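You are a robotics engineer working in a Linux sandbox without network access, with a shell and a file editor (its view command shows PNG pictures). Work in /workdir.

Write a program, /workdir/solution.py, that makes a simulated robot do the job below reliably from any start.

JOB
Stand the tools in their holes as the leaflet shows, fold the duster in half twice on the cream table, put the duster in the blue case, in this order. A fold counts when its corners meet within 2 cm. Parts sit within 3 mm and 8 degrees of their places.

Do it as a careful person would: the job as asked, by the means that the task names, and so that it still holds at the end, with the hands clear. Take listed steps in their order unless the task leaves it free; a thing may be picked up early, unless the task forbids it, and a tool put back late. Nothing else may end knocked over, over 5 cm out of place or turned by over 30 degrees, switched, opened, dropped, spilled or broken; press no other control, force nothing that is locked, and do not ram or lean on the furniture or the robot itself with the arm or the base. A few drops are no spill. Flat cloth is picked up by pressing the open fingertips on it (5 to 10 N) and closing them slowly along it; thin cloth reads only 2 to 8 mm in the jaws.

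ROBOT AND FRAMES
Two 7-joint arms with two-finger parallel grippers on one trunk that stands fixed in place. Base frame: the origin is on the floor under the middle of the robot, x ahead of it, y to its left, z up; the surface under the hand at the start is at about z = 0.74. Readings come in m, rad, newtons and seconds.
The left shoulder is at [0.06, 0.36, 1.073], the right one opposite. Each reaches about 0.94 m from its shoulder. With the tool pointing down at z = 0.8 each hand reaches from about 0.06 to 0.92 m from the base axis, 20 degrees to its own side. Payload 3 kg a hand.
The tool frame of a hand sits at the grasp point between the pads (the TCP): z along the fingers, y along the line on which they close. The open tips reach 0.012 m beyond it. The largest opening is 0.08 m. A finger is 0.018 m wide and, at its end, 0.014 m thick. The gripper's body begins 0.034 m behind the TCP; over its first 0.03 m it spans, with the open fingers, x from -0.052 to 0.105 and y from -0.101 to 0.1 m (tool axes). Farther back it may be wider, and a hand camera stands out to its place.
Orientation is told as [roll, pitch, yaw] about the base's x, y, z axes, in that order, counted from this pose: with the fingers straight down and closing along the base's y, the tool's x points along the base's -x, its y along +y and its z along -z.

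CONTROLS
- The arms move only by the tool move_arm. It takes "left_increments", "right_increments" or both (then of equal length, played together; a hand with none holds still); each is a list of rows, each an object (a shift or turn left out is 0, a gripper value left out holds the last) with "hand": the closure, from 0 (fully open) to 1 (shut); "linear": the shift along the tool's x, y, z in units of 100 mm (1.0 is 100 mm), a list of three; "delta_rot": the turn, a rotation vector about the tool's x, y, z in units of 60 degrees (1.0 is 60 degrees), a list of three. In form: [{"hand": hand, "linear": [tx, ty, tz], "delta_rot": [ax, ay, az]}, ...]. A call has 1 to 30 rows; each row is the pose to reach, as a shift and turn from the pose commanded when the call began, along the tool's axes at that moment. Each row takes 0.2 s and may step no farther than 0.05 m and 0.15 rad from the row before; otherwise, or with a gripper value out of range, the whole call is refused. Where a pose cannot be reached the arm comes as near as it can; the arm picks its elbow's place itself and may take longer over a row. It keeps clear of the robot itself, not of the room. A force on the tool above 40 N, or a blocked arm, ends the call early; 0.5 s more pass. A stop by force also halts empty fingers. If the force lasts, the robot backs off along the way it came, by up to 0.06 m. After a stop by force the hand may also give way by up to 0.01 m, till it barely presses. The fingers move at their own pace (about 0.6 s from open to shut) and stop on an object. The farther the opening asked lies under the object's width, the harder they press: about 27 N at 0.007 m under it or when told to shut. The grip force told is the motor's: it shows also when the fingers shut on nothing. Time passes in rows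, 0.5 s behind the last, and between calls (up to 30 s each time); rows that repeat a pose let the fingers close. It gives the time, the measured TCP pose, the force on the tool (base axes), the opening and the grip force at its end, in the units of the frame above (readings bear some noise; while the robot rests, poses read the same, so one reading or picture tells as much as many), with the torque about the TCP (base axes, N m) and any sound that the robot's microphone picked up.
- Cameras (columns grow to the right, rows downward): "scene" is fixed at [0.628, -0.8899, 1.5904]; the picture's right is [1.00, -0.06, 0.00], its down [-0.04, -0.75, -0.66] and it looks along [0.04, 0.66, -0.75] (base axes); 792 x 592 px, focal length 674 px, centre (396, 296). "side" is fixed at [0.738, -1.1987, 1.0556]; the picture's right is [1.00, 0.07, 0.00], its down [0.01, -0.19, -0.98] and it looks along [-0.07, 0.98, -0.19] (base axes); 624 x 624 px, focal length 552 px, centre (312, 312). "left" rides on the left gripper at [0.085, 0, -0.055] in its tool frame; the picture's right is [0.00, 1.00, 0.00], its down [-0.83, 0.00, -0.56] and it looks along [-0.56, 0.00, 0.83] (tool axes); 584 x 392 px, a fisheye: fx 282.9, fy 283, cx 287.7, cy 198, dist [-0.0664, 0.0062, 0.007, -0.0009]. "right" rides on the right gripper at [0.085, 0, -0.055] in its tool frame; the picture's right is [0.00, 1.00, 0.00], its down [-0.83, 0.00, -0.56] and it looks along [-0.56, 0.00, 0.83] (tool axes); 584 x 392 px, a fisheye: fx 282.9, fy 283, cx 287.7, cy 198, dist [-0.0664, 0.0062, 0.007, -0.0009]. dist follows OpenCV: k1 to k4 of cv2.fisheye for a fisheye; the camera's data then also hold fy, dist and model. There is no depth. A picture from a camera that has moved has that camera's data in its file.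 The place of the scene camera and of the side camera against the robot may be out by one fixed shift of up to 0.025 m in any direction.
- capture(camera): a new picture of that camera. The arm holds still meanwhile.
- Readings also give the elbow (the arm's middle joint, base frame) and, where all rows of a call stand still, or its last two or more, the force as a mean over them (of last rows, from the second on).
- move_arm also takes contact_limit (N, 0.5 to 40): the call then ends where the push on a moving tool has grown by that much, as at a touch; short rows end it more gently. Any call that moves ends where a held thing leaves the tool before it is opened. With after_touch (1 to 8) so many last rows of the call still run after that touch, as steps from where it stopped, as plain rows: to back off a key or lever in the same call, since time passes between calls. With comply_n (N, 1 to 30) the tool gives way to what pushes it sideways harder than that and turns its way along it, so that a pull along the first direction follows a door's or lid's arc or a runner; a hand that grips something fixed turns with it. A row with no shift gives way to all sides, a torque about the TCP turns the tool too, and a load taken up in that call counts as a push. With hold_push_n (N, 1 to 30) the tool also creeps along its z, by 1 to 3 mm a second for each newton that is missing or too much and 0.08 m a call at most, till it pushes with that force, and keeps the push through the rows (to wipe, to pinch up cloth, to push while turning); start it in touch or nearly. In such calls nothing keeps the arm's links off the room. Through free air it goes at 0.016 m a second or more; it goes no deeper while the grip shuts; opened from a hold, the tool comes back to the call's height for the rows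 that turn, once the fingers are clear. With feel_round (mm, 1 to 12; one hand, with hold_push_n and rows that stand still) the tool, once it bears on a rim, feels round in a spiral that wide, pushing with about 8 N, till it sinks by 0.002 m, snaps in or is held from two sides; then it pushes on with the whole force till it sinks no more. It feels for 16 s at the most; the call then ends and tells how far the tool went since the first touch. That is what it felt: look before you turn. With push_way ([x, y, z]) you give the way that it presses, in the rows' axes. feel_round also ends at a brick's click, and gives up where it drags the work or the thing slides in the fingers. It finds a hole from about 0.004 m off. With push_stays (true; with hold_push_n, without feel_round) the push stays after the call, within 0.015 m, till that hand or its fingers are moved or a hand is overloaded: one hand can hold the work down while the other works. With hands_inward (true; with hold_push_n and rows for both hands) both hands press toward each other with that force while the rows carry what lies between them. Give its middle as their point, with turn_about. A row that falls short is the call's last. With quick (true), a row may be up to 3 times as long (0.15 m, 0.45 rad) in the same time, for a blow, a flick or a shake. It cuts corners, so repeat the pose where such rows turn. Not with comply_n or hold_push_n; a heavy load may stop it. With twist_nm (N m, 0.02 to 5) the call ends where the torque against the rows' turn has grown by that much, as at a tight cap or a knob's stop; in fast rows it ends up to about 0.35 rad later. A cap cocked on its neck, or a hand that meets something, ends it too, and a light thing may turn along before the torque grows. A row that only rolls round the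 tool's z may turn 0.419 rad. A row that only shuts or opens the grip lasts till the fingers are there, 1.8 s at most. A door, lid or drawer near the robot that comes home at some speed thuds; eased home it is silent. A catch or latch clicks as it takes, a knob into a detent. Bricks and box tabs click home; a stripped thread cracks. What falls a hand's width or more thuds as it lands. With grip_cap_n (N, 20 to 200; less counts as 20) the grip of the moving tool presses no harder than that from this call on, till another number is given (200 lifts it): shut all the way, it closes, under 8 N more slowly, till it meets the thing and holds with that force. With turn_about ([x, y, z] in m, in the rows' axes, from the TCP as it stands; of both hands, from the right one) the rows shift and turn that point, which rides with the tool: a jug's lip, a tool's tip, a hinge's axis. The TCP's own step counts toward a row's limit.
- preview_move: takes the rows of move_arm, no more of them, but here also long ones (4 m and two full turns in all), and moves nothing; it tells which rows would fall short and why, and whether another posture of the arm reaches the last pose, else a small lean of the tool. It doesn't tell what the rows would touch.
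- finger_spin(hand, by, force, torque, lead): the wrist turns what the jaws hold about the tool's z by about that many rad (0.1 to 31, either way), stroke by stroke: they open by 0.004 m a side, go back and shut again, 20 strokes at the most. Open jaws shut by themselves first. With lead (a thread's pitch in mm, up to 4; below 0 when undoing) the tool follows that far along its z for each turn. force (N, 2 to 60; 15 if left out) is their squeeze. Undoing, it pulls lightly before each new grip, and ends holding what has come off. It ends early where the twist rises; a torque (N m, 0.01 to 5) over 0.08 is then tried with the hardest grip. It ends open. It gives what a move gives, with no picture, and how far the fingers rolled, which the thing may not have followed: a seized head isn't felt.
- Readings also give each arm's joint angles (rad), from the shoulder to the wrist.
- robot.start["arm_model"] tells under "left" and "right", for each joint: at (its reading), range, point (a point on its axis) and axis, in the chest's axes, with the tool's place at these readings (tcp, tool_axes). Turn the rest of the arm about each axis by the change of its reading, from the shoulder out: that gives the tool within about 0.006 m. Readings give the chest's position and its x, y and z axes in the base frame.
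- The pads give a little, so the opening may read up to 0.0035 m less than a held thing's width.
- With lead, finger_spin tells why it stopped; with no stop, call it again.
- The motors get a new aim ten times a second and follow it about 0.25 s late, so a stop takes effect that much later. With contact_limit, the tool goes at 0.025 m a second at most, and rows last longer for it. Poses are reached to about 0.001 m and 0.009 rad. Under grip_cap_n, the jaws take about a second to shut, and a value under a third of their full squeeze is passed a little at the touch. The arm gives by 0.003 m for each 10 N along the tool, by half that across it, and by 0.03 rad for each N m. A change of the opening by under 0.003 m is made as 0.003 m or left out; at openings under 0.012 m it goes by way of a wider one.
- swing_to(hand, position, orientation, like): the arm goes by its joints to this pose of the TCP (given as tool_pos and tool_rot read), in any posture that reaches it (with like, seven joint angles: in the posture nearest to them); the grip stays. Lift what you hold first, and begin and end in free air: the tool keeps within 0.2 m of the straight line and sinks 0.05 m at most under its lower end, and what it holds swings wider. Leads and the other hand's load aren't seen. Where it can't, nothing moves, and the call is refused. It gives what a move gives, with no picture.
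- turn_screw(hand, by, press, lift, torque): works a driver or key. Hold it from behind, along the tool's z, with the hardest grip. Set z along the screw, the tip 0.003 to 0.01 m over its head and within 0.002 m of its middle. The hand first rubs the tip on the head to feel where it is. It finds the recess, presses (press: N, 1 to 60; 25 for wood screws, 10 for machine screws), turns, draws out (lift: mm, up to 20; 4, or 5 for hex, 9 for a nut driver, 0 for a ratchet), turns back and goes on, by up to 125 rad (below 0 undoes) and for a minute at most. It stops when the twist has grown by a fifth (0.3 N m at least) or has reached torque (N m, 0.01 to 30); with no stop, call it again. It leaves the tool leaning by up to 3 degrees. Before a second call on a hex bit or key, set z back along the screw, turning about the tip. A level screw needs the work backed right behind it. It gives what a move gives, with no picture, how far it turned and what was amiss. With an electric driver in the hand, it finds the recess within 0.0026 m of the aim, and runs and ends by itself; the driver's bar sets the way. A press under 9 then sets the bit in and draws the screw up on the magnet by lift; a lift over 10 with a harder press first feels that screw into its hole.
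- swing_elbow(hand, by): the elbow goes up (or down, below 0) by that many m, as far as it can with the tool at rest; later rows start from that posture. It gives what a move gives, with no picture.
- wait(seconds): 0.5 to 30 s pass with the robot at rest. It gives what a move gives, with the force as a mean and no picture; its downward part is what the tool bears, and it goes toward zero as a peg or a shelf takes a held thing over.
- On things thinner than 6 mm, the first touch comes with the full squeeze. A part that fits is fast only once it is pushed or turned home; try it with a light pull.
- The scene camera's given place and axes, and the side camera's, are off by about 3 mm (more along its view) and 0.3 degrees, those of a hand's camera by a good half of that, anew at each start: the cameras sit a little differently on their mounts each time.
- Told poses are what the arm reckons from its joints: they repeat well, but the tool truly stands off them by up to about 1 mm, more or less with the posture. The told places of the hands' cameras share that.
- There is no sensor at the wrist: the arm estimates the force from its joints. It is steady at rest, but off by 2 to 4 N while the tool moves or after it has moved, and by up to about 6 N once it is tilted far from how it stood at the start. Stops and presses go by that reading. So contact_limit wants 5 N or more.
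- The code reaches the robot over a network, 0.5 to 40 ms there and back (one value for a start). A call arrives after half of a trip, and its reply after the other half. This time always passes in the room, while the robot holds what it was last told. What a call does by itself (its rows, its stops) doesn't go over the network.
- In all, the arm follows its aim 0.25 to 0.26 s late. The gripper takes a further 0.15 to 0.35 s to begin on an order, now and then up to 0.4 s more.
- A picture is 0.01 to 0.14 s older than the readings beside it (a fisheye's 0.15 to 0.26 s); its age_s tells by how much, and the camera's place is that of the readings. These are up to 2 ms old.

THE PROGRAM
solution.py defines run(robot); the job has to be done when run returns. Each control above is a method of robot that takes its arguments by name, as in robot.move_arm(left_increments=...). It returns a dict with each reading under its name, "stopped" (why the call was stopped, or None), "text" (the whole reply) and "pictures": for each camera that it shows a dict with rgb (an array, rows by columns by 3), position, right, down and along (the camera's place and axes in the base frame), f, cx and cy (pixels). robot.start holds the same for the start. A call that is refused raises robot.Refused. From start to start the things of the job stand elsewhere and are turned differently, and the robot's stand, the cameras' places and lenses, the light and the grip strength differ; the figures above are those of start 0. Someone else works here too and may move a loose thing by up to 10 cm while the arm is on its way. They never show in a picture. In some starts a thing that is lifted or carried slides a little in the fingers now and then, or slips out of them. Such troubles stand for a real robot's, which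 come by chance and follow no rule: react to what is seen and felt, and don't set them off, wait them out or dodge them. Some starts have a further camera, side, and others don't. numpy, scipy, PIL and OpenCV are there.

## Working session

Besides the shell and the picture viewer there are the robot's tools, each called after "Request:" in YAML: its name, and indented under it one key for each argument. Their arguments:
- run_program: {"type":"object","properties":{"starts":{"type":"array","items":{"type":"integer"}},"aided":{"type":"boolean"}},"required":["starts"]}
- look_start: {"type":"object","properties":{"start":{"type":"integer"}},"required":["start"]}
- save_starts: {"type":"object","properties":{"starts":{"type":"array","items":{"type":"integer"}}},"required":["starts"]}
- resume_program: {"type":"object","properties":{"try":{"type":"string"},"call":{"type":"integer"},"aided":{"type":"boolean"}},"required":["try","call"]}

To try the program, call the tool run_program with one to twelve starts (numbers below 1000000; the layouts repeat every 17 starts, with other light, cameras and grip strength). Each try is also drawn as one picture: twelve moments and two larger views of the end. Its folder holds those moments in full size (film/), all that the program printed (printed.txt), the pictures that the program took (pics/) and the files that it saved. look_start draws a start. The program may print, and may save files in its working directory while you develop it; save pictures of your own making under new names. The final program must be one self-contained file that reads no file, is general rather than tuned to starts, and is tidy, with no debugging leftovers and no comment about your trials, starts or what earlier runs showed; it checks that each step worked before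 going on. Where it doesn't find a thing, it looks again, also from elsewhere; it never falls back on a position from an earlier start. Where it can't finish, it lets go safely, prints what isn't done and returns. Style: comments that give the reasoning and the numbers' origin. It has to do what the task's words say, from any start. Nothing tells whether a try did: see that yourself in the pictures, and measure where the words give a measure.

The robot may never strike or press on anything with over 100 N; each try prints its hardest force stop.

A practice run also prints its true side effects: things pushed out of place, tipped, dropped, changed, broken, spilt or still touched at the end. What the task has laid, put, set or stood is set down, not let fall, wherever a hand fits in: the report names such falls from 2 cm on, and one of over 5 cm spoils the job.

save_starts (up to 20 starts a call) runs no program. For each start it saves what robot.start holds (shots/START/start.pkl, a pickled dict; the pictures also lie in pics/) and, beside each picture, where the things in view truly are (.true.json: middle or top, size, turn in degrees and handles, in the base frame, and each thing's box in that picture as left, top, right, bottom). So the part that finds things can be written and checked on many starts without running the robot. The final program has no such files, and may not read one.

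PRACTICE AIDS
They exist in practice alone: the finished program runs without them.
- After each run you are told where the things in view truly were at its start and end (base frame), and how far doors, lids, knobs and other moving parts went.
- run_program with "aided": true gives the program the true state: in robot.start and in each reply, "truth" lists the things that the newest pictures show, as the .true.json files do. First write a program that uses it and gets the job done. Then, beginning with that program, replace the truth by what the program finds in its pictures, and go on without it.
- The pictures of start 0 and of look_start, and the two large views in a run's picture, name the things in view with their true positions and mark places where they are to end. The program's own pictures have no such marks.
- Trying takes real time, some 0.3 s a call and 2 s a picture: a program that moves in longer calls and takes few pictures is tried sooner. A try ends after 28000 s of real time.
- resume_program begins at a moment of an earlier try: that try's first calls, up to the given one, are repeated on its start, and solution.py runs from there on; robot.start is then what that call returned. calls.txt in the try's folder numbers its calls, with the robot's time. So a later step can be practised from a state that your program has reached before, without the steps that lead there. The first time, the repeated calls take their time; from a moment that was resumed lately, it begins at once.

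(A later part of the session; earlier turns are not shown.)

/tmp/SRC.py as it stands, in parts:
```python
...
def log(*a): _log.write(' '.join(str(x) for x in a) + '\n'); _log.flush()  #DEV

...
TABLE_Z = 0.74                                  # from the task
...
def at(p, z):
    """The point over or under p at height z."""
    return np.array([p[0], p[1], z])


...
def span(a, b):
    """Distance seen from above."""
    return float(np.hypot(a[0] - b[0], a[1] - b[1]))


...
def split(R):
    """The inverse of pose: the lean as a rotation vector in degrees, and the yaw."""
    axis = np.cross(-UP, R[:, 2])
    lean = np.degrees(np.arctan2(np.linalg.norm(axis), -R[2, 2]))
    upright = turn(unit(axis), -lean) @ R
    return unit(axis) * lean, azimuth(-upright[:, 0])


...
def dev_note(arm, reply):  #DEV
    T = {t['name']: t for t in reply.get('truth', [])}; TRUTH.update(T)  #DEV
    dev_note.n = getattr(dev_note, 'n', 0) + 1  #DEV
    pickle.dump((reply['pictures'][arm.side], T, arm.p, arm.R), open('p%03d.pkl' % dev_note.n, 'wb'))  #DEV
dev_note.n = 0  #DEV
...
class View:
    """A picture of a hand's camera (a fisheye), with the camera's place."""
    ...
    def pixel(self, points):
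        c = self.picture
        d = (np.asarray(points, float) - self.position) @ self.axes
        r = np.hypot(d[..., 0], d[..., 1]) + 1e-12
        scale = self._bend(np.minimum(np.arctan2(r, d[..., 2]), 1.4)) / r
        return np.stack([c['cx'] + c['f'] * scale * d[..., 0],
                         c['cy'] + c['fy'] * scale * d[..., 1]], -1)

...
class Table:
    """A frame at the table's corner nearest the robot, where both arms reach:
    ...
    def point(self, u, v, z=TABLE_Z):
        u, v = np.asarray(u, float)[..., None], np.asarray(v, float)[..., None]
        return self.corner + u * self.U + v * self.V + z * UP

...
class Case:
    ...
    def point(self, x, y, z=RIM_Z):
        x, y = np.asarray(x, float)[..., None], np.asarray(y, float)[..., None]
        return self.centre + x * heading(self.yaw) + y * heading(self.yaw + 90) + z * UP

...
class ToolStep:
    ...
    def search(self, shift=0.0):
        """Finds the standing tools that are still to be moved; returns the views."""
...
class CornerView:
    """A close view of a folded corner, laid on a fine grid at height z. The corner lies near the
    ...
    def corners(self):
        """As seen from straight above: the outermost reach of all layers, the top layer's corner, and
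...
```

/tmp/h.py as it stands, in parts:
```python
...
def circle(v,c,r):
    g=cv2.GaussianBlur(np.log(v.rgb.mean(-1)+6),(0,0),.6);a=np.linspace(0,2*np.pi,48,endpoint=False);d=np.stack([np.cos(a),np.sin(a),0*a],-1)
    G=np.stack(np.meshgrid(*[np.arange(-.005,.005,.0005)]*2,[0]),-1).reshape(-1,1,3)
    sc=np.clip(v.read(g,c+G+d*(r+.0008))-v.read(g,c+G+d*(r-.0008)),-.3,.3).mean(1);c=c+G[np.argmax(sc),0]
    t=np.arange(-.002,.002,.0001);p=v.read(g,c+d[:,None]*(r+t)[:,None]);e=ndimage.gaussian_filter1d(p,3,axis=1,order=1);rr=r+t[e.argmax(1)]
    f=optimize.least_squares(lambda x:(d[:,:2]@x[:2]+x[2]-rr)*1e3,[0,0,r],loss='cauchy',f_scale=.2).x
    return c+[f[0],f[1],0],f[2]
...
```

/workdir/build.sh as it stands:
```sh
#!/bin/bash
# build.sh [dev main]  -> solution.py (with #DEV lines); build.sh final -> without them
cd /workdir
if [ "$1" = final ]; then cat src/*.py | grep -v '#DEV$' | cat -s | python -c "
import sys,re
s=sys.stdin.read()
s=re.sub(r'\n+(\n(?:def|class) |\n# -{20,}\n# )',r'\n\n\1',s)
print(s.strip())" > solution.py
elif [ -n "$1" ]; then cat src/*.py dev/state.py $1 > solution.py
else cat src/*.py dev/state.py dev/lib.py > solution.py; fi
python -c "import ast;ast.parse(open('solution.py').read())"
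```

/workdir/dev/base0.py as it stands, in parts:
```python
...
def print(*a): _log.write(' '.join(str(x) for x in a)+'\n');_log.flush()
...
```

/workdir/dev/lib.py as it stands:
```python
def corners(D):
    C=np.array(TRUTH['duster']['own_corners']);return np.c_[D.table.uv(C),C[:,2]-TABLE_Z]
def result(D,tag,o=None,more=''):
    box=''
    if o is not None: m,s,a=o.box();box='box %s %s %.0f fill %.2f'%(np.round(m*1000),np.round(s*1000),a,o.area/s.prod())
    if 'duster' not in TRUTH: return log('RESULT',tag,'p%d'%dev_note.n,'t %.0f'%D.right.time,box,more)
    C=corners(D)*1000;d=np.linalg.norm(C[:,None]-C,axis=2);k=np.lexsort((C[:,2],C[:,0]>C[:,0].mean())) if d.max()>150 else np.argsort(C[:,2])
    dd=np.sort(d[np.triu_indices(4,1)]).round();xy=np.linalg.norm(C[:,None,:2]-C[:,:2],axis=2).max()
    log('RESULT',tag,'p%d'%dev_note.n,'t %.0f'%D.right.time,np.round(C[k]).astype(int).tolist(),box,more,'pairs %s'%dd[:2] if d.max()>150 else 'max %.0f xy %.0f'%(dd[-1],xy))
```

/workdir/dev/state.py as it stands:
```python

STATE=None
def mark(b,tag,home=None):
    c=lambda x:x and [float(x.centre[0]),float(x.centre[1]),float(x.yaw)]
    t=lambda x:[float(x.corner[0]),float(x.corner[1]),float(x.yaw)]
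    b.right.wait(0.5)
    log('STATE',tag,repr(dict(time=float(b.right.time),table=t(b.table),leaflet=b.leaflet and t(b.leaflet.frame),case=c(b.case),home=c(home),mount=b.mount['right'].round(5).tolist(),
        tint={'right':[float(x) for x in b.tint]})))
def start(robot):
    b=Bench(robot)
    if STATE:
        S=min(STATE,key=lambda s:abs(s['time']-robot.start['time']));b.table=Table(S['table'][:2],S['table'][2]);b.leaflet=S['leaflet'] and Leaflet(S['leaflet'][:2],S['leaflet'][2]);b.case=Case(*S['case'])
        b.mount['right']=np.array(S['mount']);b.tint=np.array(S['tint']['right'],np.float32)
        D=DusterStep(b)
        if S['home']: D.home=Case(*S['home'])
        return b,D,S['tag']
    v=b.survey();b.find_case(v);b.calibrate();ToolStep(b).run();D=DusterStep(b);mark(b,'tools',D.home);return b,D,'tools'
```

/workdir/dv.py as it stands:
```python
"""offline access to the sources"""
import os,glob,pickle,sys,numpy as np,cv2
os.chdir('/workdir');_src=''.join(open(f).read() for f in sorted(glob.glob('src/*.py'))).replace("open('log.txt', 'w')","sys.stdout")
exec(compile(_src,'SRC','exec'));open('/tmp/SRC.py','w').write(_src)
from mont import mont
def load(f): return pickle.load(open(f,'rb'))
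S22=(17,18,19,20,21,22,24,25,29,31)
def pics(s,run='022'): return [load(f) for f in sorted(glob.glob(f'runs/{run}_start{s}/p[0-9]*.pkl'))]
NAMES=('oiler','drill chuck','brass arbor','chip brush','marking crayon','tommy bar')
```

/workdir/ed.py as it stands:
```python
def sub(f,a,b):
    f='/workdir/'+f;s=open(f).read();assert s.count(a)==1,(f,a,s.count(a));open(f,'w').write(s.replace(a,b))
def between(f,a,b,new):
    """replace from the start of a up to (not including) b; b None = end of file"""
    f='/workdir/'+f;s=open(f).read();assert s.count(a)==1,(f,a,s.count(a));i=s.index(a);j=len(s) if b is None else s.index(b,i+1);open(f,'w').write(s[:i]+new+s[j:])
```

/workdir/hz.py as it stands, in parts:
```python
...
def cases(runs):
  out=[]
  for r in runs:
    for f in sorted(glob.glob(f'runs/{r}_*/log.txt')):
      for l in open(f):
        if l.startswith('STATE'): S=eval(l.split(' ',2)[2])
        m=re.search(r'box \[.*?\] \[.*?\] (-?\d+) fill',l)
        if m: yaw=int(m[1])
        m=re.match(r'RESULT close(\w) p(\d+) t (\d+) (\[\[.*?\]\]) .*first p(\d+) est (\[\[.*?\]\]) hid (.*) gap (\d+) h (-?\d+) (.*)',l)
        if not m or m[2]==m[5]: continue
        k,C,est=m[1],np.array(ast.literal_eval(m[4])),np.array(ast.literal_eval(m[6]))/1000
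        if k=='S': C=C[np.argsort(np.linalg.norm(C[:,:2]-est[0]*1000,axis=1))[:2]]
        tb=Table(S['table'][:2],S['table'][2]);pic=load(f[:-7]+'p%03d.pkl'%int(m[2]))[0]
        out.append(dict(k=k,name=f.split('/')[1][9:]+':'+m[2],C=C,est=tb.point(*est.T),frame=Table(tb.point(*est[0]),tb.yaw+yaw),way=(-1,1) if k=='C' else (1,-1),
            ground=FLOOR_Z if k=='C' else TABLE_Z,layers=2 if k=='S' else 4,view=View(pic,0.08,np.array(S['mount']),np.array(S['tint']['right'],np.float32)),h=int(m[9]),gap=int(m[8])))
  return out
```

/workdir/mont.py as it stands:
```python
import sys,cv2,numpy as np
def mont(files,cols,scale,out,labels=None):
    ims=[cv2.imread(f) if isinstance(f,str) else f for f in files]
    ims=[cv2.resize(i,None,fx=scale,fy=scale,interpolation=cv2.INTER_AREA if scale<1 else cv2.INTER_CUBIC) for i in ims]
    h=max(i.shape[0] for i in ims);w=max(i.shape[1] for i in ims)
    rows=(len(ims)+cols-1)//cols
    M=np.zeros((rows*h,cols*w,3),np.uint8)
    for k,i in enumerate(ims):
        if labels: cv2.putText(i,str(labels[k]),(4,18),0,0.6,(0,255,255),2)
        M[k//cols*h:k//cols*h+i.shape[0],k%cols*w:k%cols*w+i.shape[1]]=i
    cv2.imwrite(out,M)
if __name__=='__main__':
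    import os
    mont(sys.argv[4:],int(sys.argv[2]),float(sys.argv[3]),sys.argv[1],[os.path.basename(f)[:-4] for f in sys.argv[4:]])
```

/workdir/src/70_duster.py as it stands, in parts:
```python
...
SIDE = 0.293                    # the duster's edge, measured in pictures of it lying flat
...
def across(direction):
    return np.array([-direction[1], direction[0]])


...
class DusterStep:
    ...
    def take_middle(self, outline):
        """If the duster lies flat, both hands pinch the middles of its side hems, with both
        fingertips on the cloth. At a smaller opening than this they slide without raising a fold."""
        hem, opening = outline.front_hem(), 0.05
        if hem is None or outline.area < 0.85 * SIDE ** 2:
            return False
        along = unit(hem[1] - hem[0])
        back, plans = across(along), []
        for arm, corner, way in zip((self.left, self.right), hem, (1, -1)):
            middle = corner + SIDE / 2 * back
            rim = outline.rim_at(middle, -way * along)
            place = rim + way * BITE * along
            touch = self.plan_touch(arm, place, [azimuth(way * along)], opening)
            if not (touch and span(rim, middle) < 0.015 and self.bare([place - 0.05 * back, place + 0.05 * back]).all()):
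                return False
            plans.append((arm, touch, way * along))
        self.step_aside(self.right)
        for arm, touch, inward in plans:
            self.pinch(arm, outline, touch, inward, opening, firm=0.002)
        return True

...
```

```bash
cd /workdir; cat > /tmp/a.py <<'E'
from dv import *
import re,ast
rows=[]
ims=[];lab=[]
for f in sorted(glob.glob('runs/076_*/log.txt')):
    for l in open(f):
        if l.startswith('STATE'): S=eval(l.split(' ',2)[2])
        m=re.search(r'box \[.*?\] \[.*?\] (-?\d+) fill',l)
        if m: yaw=int(m[1])
        m=re.match(r'RESULT closeS p(\d+) t (\d+) (\[\[.*?\]\])  est .* apart (\d+) h',l)
        if not m: continue
        C=np.array(ast.literal_eval(m[3]))[2:]/1000
        tb=Table(S['table'][:2],S['table'][2]);n=int(m[1])-1
        pic=load(f[:-7]+'p%03d.pkl'%n)[0]
        t=S['tint']['right']
        view=View(pic,0.08,np.array(S['mount']),np.array(t,np.float32))
        if view.along[2]>-0.8 if hasattr(view,'along') else False: print('slanted',f,n)
        tip=np.array([C[:,0].max(),C[:,1].min()])
        fr=Table(tb.point(*tip),tb.yaw+yaw)
        try:
            cv=CornerView(view,fr,(1,-1),TABLE_Z+0.005);cs=cv.corners()
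        except Setback as e: print(f,n,e);continue
        gap=max(span(a,b) for a,b in itertools.combinations(cs,2))*1000
        true=np.linalg.norm(C[0,:2]-C[1,:2])*1000
        rows.append((round(true),round(gap),f.split('/')[1][9:],n))
        if true>14:
            im=pic['rgb'][...,::-1].copy()
            for c in C: cv2.circle(im,tuple(int(x) for x in view.pixel(tb.point(c[0],c[1],TABLE_Z+c[2]))),1,(0,0,255),-1)
            for c in cs: cv2.circle(im,tuple(int(x) for x in view.pixel(at(c,TABLE_Z+0.005))),1,(255,0,0),-1)
            x,y=(int(x) for x in view.pixel(tb.point(*tip,TABLE_Z)))
            im=cv2.copyMakeBorder(im,100,100,100,100,0)[y:y+200,x:x+200]
            ims.append(cv2.resize(im,None,fx=2,fy=2,interpolation=cv2.INTER_CUBIC));lab.append('%s %d true %d est %d'%(f.split('/')[1][9:],n,true,gap))
print(sorted(rows))
mont(ims,4,1,'v/a.png',lab)
E
python - < /tmp/a.py
```

```text
[(0, 4, '166', 133), (0, 5, '163', 69), (1, 2, '165', 67), (1, 6, '157', 63), (1, 6, '164', 94), (2, 3, '159', 153), (3, 0, '157', 43), (3, 1, '155', 48), (3, 2, '155', 62), (3, 2, '166', 149), (3, 4, '159', 42), (3, 4, '165', 43), (3, 5, '157', 98), (3, 5, '163', 48), (3, 6, '155', 143), (4, 0, '155', 88), (4, 0, '160', 106), (4, 0, '162', 41), (4, 0, '166', 59), (4, 1, '158', 55), (4, 1, '166', 72), (4, 2, '161', 134), (4, 2, '166', 125), (4, 4, '161', 75), (4, 4, '166', 104), (4, 6, '161', 43), (4, 6, '161', 92), (4, 15, '159', 102), (5, 1, '156', 171), (5, 3, '161', 59), (5, 4, '166', 117), (5, 5, '156', 123), (5, 5, '164', 50), (5, 6, '161', 160), (5, 9, '158', 106), (6, 1, '158', 40), (6, 4, '156', 151), (6, 5, '159', 116), (6, 6, '159', 85), (6, 8, '156', 62), (6, 14, '164', 89), (7, 3, '155', 119), (7, 3, '163', 91), (7, 5, '164', 113), (7, 8, '157', 75), (7, 8, '160',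 45), (7, 9, '161', 98), (7, 9, '166', 141), (7, 10, '160', 84), (8, 7, '157', 68), (8, 7, '166', 67), (8, 9, '158', 125), (9, 2, '156', 81), (9, 8, '159', 68), (9, 9, '158', 74), (9, 9, '161', 86), (10, 3, '156', 43), (10, 7, '159', 109), (10, 10, '164', 68), (10, 11, '161', 109), (10, 12, '166', 110), (11, 11, '161', 115), (11, 18, '159', 132), (12, 16, '160', 63), (13, 14, '158', 81), (13, 14, '159', 63), (14, 17, '156', 97), (15, 15, '166', 80), (15, 18, '159', 148), (16, 3, '166', 45), (16, 17, '161', 81), (17, 14, '158', 146), (17, 17, '161', 104), (17, 23, '158', 153), (23, 21, '161', 140), (32, 32, '156', 102), (32, 32, '158', 86), (44, 54, '155', 83)]
```

```bash
cd /workdir; python - <<'E'
from ed import *
sub('src/70_duster.py','''        back, plans = across(along), []
''','''        back, plans = across(along), []
        # The far corner at the back will lie under all others, where no picture would show a dog-ear.
        if ((outline.points - hem[1]) @ (along + back)).max() < SIDE - 0.04:
            return False
''')
E
./build.sh final; awk 'length>120 {print FNR": "$0}' solution.py; sed -n 1,400p solution.py | head -395
```

```text
524:         for image, part, weight in ((blue + 0.7 * duster, floor, 0.5), (foam, strip, 0.5), (blue + foam, outside, -0.5)):
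777:         places, axes = (places[best, None] + jitter[0]).reshape(-1, 3), (axes[best, None] + 30 * jitter[1]).reshape(-1, 3)
1032:             found += [(foot, UP)] if np.mean(alike) > 0.6 and min(alike) > 0.3 and (foot[2] == BLOCK_Z) == on_block else []
1157:         wood = np.max([0 * u] + [view.read(view.colour('block'), points * [1, 1, 0] + BLOCK_Z * UP) for view in views], axis=0)
1174:             opening = min(tool.height + 0.014, MAX_OPENING) if endwise else tool.opening + 0.004 + 0.006 * (skew % 180 > 0)
1179:                 np.outer((-1, 1), opening / 2 + np.array([0, 0.007, 0.014])).ravel(), np.linspace(-0.5, 0.5, 12) * opening))
1192:                      - 0.001 * (skew % 90 > 0) - 0.0007 * (skew < 150) - 3e-5 * abs(lean) - 0.03 * abs(rise - tool.height / 2))
1231:         self.grip(tool, *((0.7 * tool.height, tool.height + 0.002) if skew % 180 else (0.005, 2 * tool.r.max() + 0.002)))
1236:             self.lay_down(tool, table.point(edge, 0.008 + tool.height - (p - foot) @ axis), skew, np.clip(lean, -20, 15))
1244:         yaw = min((a for a in wanted + np.arange(0, 360, 5) if arm.yaw_free(a, place)), key=lambda a: abs(wrap(a - wanted)))
1429:         if span(bench.case.centre, goal.centre) < 0.01 + 0.004 * tries and abs(wrap(bench.case.yaw - goal.yaw)) < 5 + 4 * tries:
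1489:         self.mask = ndimage.binary_fill_holes(ndimage.binary_dilation(mask, iterations=3, mask=(blueness < -0.4) & ~wooden))
1565:         return np.array([way * np.percentile(way * near[:, 0], 97), np.percentile(near[:, 1], 3)]) + (way * CELL / 2, -CELL / 2)
1583:         return np.array(middle), np.array(sides if abs(wrap(angle, 0, 180)) < 45 else sides[::-1]) + CELL, wrap(angle, 0, 90)
1693:         return (u > 0.003) & (v > 0.003) & (v < 0.285) & (u < self.table.uv(self.bench.case.centre)[0] - CASE_HALF[0] - 0.015)
1782:         pad = np.array([(0, arm.width / 2 + y, z) for y in np.linspace(-0.015, 0.01, 6) for z in np.linspace(-0.025, 0, 6)])
1806:             goals[self.right].append(to(self.table.point(u + spacing / 2, v, z), self.axes(180, lean - 5, -max(roll, 0))))
1925:             if not (touch and span(rim, middle) < 0.015 and self.bare([place - 0.05 * back, place + 0.05 * back]).all()):
1970:         arm.go(lower_tip(-SCOOP_GAP, 0.712, roll, MAX_OPENING, rows=3), lower_tip(-SCOOP_GAP, 0.745, roll, MAX_OPENING, rows=4),
2103:         self.expect(outline.measures(SIDE / 2, SIDE / 2) and span(outline.box()[0], middle) < 0.03, 'the duster does not lie square in the case')
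"""Stands six tools in the blue case's holes, folds the duster twice and lays it in the case.

The right hand's camera does the measuring, and the right hand moves the tools. The case is then
slid aside, since it stands where both arms have to work. They spread the duster, fold it by lifting
it at the middles of two hems, and the right hand folds it again, tows it into the case and slides
that back. Each step is checked in a picture or by the grip, and repeated if it did not work.
"""
import itertools

import cv2
import numpy as np
from scipy import ndimage, optimize
from scipy.spatial.transform import Rotation


# ----------------------------------------------------------------------------
# Geometry. Lengths are in m, angles in degrees, points in the base frame.
# ----------------------------------------------------------------------------

UP = np.array([0.0, 0.0, 1.0])
TABLE_Z = 0.74                                  # from the task
TOOL_DOWN = np.diag([-1.0, 1.0, -1.0])          # the tool's axes at [0, 0, 0]
SHOULDER = {'left': np.array([0.06, 0.36, 1.073]),
            'right': np.array([0.06, -0.36, 1.073])}
HAND_CAMERA = np.array([0.085, 0.0, -0.055])    # in the tool frame
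MAX_OPENING = 0.08
TIP = 0.012                                     # fingertips beyond the TCP


class Setback(Exception):
    """A step did not work; the caller looks again and repeats it."""


def unit(v):
    v = np.asarray(v, float)
    return v / max(np.linalg.norm(v), 1e-12)


def at(p, z):
    """The point over or under p at height z."""
    return np.array([p[0], p[1], z])


def level(v):
    return at(v, 0.0)


def span(a, b):
    """Distance seen from above."""
    return float(np.hypot(a[0] - b[0], a[1] - b[1]))


def heading(angle):
    return np.array([np.cos(np.radians(angle)), np.sin(np.radians(angle)), 0.0])


def azimuth(v):
    return float(np.degrees(np.arctan2(v[1], v[0])))


def wrap(angle, about=0.0, period=360.0):
    return (angle - about + period / 2) % period - period / 2 + about


def turn(axis, angle):
    return Rotation.from_rotvec(np.asarray(axis, float) * np.radians(angle)).as_matrix()


def angle_between(A, B):
    return float(np.degrees(Rotation.from_matrix(A.T @ B).magnitude()))


def pose(yaw, lean=0.0, roll=0.0):
    """Fingers down with the camera looking towards yaw; then leant so that they point
    that way (about the line on which they close), and rolled so that they point to the left."""
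    return turn(heading(yaw), roll) @ turn(heading(yaw - 90), lean) @ turn(UP, yaw) @ TOOL_DOWN


def split(R):
    """The inverse of pose: the lean as a rotation vector in degrees, and the yaw."""
    axis = np.cross(-UP, R[:, 2])
    lean = np.degrees(np.arctan2(np.linalg.norm(axis), -R[2, 2]))
    upright = turn(unit(axis), -lean) @ R
    return unit(axis) * lean, azimuth(-upright[:, 0])


# ----------------------------------------------------------------------------
# Moving the arms
# ----------------------------------------------------------------------------


class Arm:
    """One arm. Moves are planned from the measured pose, so that what a stop or
    a push has left between the commanded and the true pose does not add up."""

    def __init__(self, robot, side):
        self.robot, self.side, self.shoulder = robot, side, SHOULDER[side]
        self.mirror = 1 if side == 'right' else -1      # the left arm is the right one's mirror image
        self.other = None

    def read(self, reply):
        side = self.side
        self.p = np.array(reply[side + '_tool_pos'])
        self.R = Rotation.from_euler('xyz', reply[side + '_tool_rot']).as_matrix() @ TOOL_DOWN
        self.width = reply[side + '_width']
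        self.joints = np.array(reply[side + '_joint angles'])
        self.stopped = reply['stopped']

    def note(self, reply):
        self.read(reply)
        self.other.read(reply)

    def bearing(self, p):
        return azimuth(np.asarray(p) - self.shoulder)

    def wrist_turn(self, yaw, p):
        """The yaw against the arm's own direction. By arm_model the last joint
        allows -119 to 209 degrees of it; the angle is wrapped in the gap."""
        return wrap(self.mirror * (yaw - self.bearing(p)), 45.0)

    def yaw_free(self, yaw, p):
        return -100.0 <= self.wrist_turn(yaw, p) <= 190.0

    def stretch(self, p, R):
        """The wrist's distance from the shoulder. By arm_model the wrist lies 0.207 m
        behind the TCP and 0.088 m beside it, and the elbow allows 0.212 to 0.719 m."""
        d = np.asarray(p) - 0.207 * R[:, 2] - self.shoulder
        along = d @ R[:, 2]
        return np.hypot(along, np.linalg.norm(d - along * R[:, 2]) - 0.088)

    def reaches(self, p, R):
        return 0.23 < self.stretch(p, R) < 0.704      # with some reserve at both ends

    def leant(self, p, R):
        """R, leant away from the shoulder or towards it as little as it takes to reach p."""
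        axis = np.cross(heading(self.bearing(p)), UP) * (1 if self.stretch(p, R) > 0.5 else -1)
        for lean in range(61):
            if self.reaches(p, turn(axis, lean) @ R):
                break
        return turn(axis, lean) @ R

    def leg(self, start, goal, step, count=1):
        """Rows (place, axes, opening) from one pose to the next. Lean and yaw are
        blended apart, so the wrist never turns through the gap in its range."""
        (p0, R0), (p1, R1, opening) = start[:2], goal
        p1 = p0 if p1 is None else np.asarray(p1, float)
        R1 = R0 if R1 is None else R1
        (lean0, yaw0), (lean1, yaw1) = split(R0), split(R1)
        spin = wrap(yaw1 - yaw0)
        if abs(spin) > 20:
            spin = (self.mirror * (self.wrist_turn(yaw1, p1) - self.wrist_turn(yaw0, p0))
                    + wrap(self.bearing(p1) - self.bearing(p0)))
        # A row may turn by 8.6 degrees and shift by 0.05 m at most.
        count = max(count, int(np.ceil(np.linalg.norm(p1 - p0) / step)),
                    int(np.ceil((abs(spin) + np.linalg.norm(lean1 - lean0)) / 8.0)))
        rows = []
        for s in np.arange(1, count + 1) / count:
            lean = Rotation.from_rotvec(lean0 + s * (lean1 - lean0), degrees=True).as_matrix()
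            rows.append((p0 + s * (p1 - p0), lean @ pose(yaw0 + s * spin), opening))
        return rows

    def plan(self, goals, step):
        rows = [(self.p, self.R)]
        for goal in goals:
            rows += self.leg(rows[-1], goal[:3], step, goal[3])
        return rows[1:]

    def increments(self, rows, start):
        p0, R0 = start[:2]
        out = []
        for p, R, opening in rows:
            row = {'linear': (R0.T @ (p - p0) / 0.1).tolist(),
                   'delta_rot': (Rotation.from_matrix(R0.T @ R).as_rotvec(degrees=True) / 60).tolist()}
            if opening is not None:
                row['hand'] = float(np.clip(1 - opening / MAX_OPENING, 0, 1))
            out.append(row)
        return out

    def go(self, *goals, step=0.045, **options):
        """Through the goals in turn (see to); a Setback unless the last is reached."""
        if not play({self: self.plan(goals, step)}, **options):
            raise Setback(f'the {self.side} arm did not get where it should')

    def attempt(self, *goals, step=0.045, **options):
        """The same for moves that may end at a touch: True if they ran through."""
        return play({self: self.plan(goals, step)}, **options)

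    def swing(self, p, R):
        """By the joints, into the plain posture with the elbow up."""
        like = [np.radians(self.mirror * self.bearing(p)), 0.3, 0, 2.2, 0, 0.7,
                -np.radians(self.wrist_turn(split(R)[1], p))]
        angles = Rotation.from_matrix(R @ TOOL_DOWN).as_euler('xyz')
        try:
            self.note(self.robot.swing_to(hand=self.side, position=[float(x) for x in p],
                                          orientation=[float(x) for x in angles],
                                          like=[float(x) for x in like]))
        except self.robot.Refused as refusal:
            raise Setback(f'the {self.side} arm cannot swing: {refusal}')

    def rise(self, z=0.95):
        """Straight up, as far as the arm gets in a few tries."""
        for _ in range(4):
            if self.p[2] > z - 0.02 or self.attempt(to(at(self.p, z)), step=0.025):
                break

    def unwind(self):
        """The arm picks its posture row by row, and over many moves it may wind itself up."""
        if abs(self.joints[2]) > 0.7 or abs(self.joints[4]) > 0.7:
            self.swing(self.p, self.R)

    def raise_elbow(self):
        """The arm picks its elbow's place itself and lets it sag to the side over time."""
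        try:
            self.note(self.robot.swing_elbow(hand=self.side, by=0.3))
        except self.robot.Refused:
            pass    # it is as high as it gets

    def wait(self, seconds):
        self.note(self.robot.wait(seconds=seconds))

    def picture(self):
        """A hand camera's picture is up to 0.26 s old, so the arm settles first."""
        self.wait(0.5)
        reply = self.robot.capture(camera=self.side)
        return reply['pictures'][self.side]


def to(p=None, R=None, opening=None, rows=1):
    """A goal: place, axes and opening (None keeps each), in at least so many rows."""
    return p, R, opening, rows


def play(plans, **options):
    """Sends rows of one or both arms, 30 to a call. True if all were reached."""
    arms = list(plans)
    count = len(plans[arms[0]])
    starts = {arm: (arm.p, arm.R) for arm in arms}
    for first in range(0, count, 30):
        parts = {arm: plans[arm][first:first + 30] for arm in arms}
        rows = {arm.side + '_increments': arm.increments(parts[arm], starts[arm]) for arm in arms}
        try:
            arms[0].note(arms[0].robot.move_arm(**rows, **options))
        except arms[0].robot.Refused as refusal:
            raise Setback(f'a move was refused: {refusal}')
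        starts = {arm: parts[arm][-1] for arm in arms}
        for arm in arms:
            off = np.linalg.norm(arm.p - starts[arm][0])
            short = off > 0.012 or angle_between(arm.R, starts[arm][1]) > 6
            if arm.stopped or (short and 'hold_push_n' not in options):
                return False
    return True


def together(goals, step=0.045, **options):
    """Both arms through their goals, leg by leg in step. True if all were reached."""
    plans = {arm: [(arm.p, arm.R)] for arm in goals}
    for legs in zip(*goals.values()):
        legs = dict(zip(goals, legs))
        count = max(len(arm.leg(plans[arm][-1], g[:3], step, g[3])) for arm, g in legs.items())
        for arm, g in legs.items():
            plans[arm] += arm.leg(plans[arm][-1], g[:3], step, count)
    return play({arm: rows[1:] for arm, rows in plans.items()}, **options)


# ----------------------------------------------------------------------------
# Pictures
# ----------------------------------------------------------------------------

# Colours as measured in hand-camera pictures: ln(red/green) and ln(blue/green)
# against the table's, which cancels cast and shading, and ln(brightness) against
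# the table's. Each is (lowest, highest, softness of these bounds).
ANY = (-9, 9, 1)
COLOURS = {
    'table': ((-0.03, 0.04, 0.02), (-0.07, 0.06, 0.03), (-0.7, 9, 0.1)),
    'paper': ((-0.03, 0.0, 0.015), (0.065, 0.11, 0.015), (-0.35, 9, 0.1)),
    'yellow': ((0.06, 0.32, 0.04), (-3, -0.56, 0.07), ANY),
    'brass': ((0.07, 0.27, 0.04), (-0.85, -0.44, 0.06), (-1.1, 9, 0.2)),
    'wood': ((0.19, 0.32, 0.03), (-0.6, -0.33, 0.05), ANY),
    'block': ((0.11, 0.2, 0.02), (-0.36, -0.2, 0.04), (-0.9, 9, 0.2)),
    'steel': ((-0.03, 0.16, 0.04), (-0.3, 0.03, 0.06), (-1.0, 9, 0.2)),
    'dark': ((-0.06, 0.08, 0.04), (-0.08, 0.16, 0.06), (-2.2, -1.1, 0.15)),
    'red': ((0.7, 9, 0.15), (-0.6, 0.5, 0.1), ANY),
    'green': ((-9, -0.55, 0.12), (-1.2, -0.25, 0.1), ANY),
    'blue': ((-1.2, -0.2, 0.04), (0.33, 9, 0.05), ANY),
    'foam': ((-0.13, 0.02, 0.03), (0.08, 0.26, 0.04), (-9, -0.6, 0.12)),
}


class View:
    """A picture of a hand's camera (a fisheye), with the camera's place."""

    def __init__(self, picture, opening=MAX_OPENING, mount=np.zeros(6), tint=None):
        self.picture = picture
        self.rgb = picture['rgb'].astype(np.float32)
        self.correct(mount)
        self.clear = self._clear_of_hand(opening)
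        smooth = cv2.GaussianBlur(self.rgb, (0, 0), 0.7) + 4    # the 4 tames grain in the dark
        self.ln = np.log(smooth)
        ratio, brightness = self.ln[..., [0, 2]] - self.ln[..., [1]], smooth.mean(-1)
        clear = self.clear > 0
        if tint is None:    # in a view from high up most of what is bright is the table
            tint = np.median(ratio[clear & (brightness > 0.7 * np.percentile(brightness[clear], 95))], 0)
        self.tint, ratio = tint, ratio - tint
        # The exposure changes from picture to picture; the table is the yardstick.
        table = clear & (abs(ratio[..., 0]) < 0.04) & (abs(ratio[..., 1]) < 0.08)
        white = np.percentile(brightness[table], 80) if table.sum() > 1500 else 0
        white = max(white, np.percentile(brightness[clear], 80))
        self.features = ratio[..., 0], ratio[..., 1], np.log(brightness / white)
        self._maps = {}

    def _clear_of_hand(self, opening):
        """1 where neither the fingers, the palm nor the lens's black rim show."""
        rows, columns = self.rgb.shape[:2]
        ray = self.ray(np.dstack(np.meshgrid(np.arange(columns), np.arange(rows)))) @ self.axes
        tilt = np.radians(34)   # the camera looks this far from the tool's z towards the fingers
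        inward = ray[..., 1] * np.cos(tilt) + ray[..., 2] * np.sin(tilt)
        ahead = ray[..., 2] * np.cos(tilt) - ray[..., 1] * np.sin(tilt)
        hidden = ray[..., 2] < np.cos(np.radians(60))
        for face in (0.011, 0.0, -0.011):
            length = (HAND_CAMERA[0] - face) / np.maximum(inward, 1e-6)
            out, z = abs(length * ray[..., 0]) - opening / 2, HAND_CAMERA[2] + length * ahead
            hidden |= (z < TIP + 0.003) & (out > -0.004) & (out < 0.02 + 0.7 * (TIP - z))
        return (~hidden & (z > -0.023)).astype(np.float32)

    def colour(self, name):
        """Per pixel, from 0 to 1, how well it fits one of COLOURS."""
        if name not in self._maps:
            beyond = sum((np.maximum(np.maximum(low - f, f - high), 0) / soft) ** 2
                         for f, (low, high, soft) in zip(self.features, COLOURS[name]))
            self._maps[name] = (np.exp(-beyond / 2) * self.clear).astype(np.float32)
        return self._maps[name]

    def correct(self, mount):
        """Applies the mount's error: a shift (m) and a turn (rad) in the camera's axes."""
        axes = np.array([self.picture[k] for k in ('right', 'down', 'along')], float).T
        self.position = np.asarray(self.picture['position'], float) + axes @ mount[:3]
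        self.axes = axes @ Rotation.from_rotvec(mount[3:]).as_matrix()

    def _bend(self, angle):
        k, a2 = self.picture['dist'], angle * angle
        return angle * (1 + a2 * (k[0] + a2 * (k[1] + a2 * (k[2] + a2 * k[3]))))

    def pixel(self, points):
        c = self.picture
        d = (np.asarray(points, float) - self.position) @ self.axes
        r = np.hypot(d[..., 0], d[..., 1]) + 1e-12
        scale = self._bend(np.minimum(np.arctan2(r, d[..., 2]), 1.4)) / r
        return np.stack([c['cx'] + c['f'] * scale * d[..., 0],
                         c['cy'] + c['fy'] * scale * d[..., 1]], -1)

    def ray(self, pixels):
        c = self.picture
        xy = (np.asarray(pixels, float) - [c['cx'], c['cy']]) / [c['f'], c['fy']]
        r = np.linalg.norm(xy, axis=-1, keepdims=True) + 1e-12
        table = np.linspace(0, 1.4, 200)
        angle = np.interp(r, self._bend(table), table)
        return np.concatenate([xy / r * np.sin(angle), np.cos(angle)], -1) @ self.axes.T

    def sample(self, image, pixels):
        """Bilinear values of an image of the picture's size, 0 outside it."""
        flat = np.asarray(pixels, np.float32).reshape(-1, 2)
        rows = np.resize(flat, (-(-len(flat) // 1024), 1024, 2))    # remap limits a side's length
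        values = cv2.remap(image, rows, None, cv2.INTER_LINEAR)
        return values.reshape(-1, *image.shape[2:])[:len(flat)].reshape(
            np.shape(pixels)[:-1] + image.shape[2:])

    def read(self, image, points):
        return self.sample(image, self.pixel(points))


# ----------------------------------------------------------------------------
# The table
# ----------------------------------------------------------------------------


class Table:
    """A frame at the table's corner nearest the robot, where both arms reach:
    u runs along the front edge (on the right arm's side), v along the near end."""

    def __init__(self, corner, yaw):
        self.corner, self.yaw = level(corner), yaw
        self.U, self.V = heading(yaw), heading(yaw + 90)

    def point(self, u, v, z=TABLE_Z):
        u, v = np.asarray(u, float)[..., None], np.asarray(v, float)[..., None]
        return self.corner + u * self.U + v * self.V + z * UP

    def uv(self, p):
        return (np.asarray(p, float)[..., :2] - self.corner[:2]) @ np.array([self.U[:2], self.V[:2]]).T

    def grid(self, u_range, v_range, step, z=TABLE_Z):
        return self.point(*np.meshgrid(np.arange(*u_range, step), np.arange(*v_range, step), indexing='ij'), z)


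def largest_patch(mask):
```

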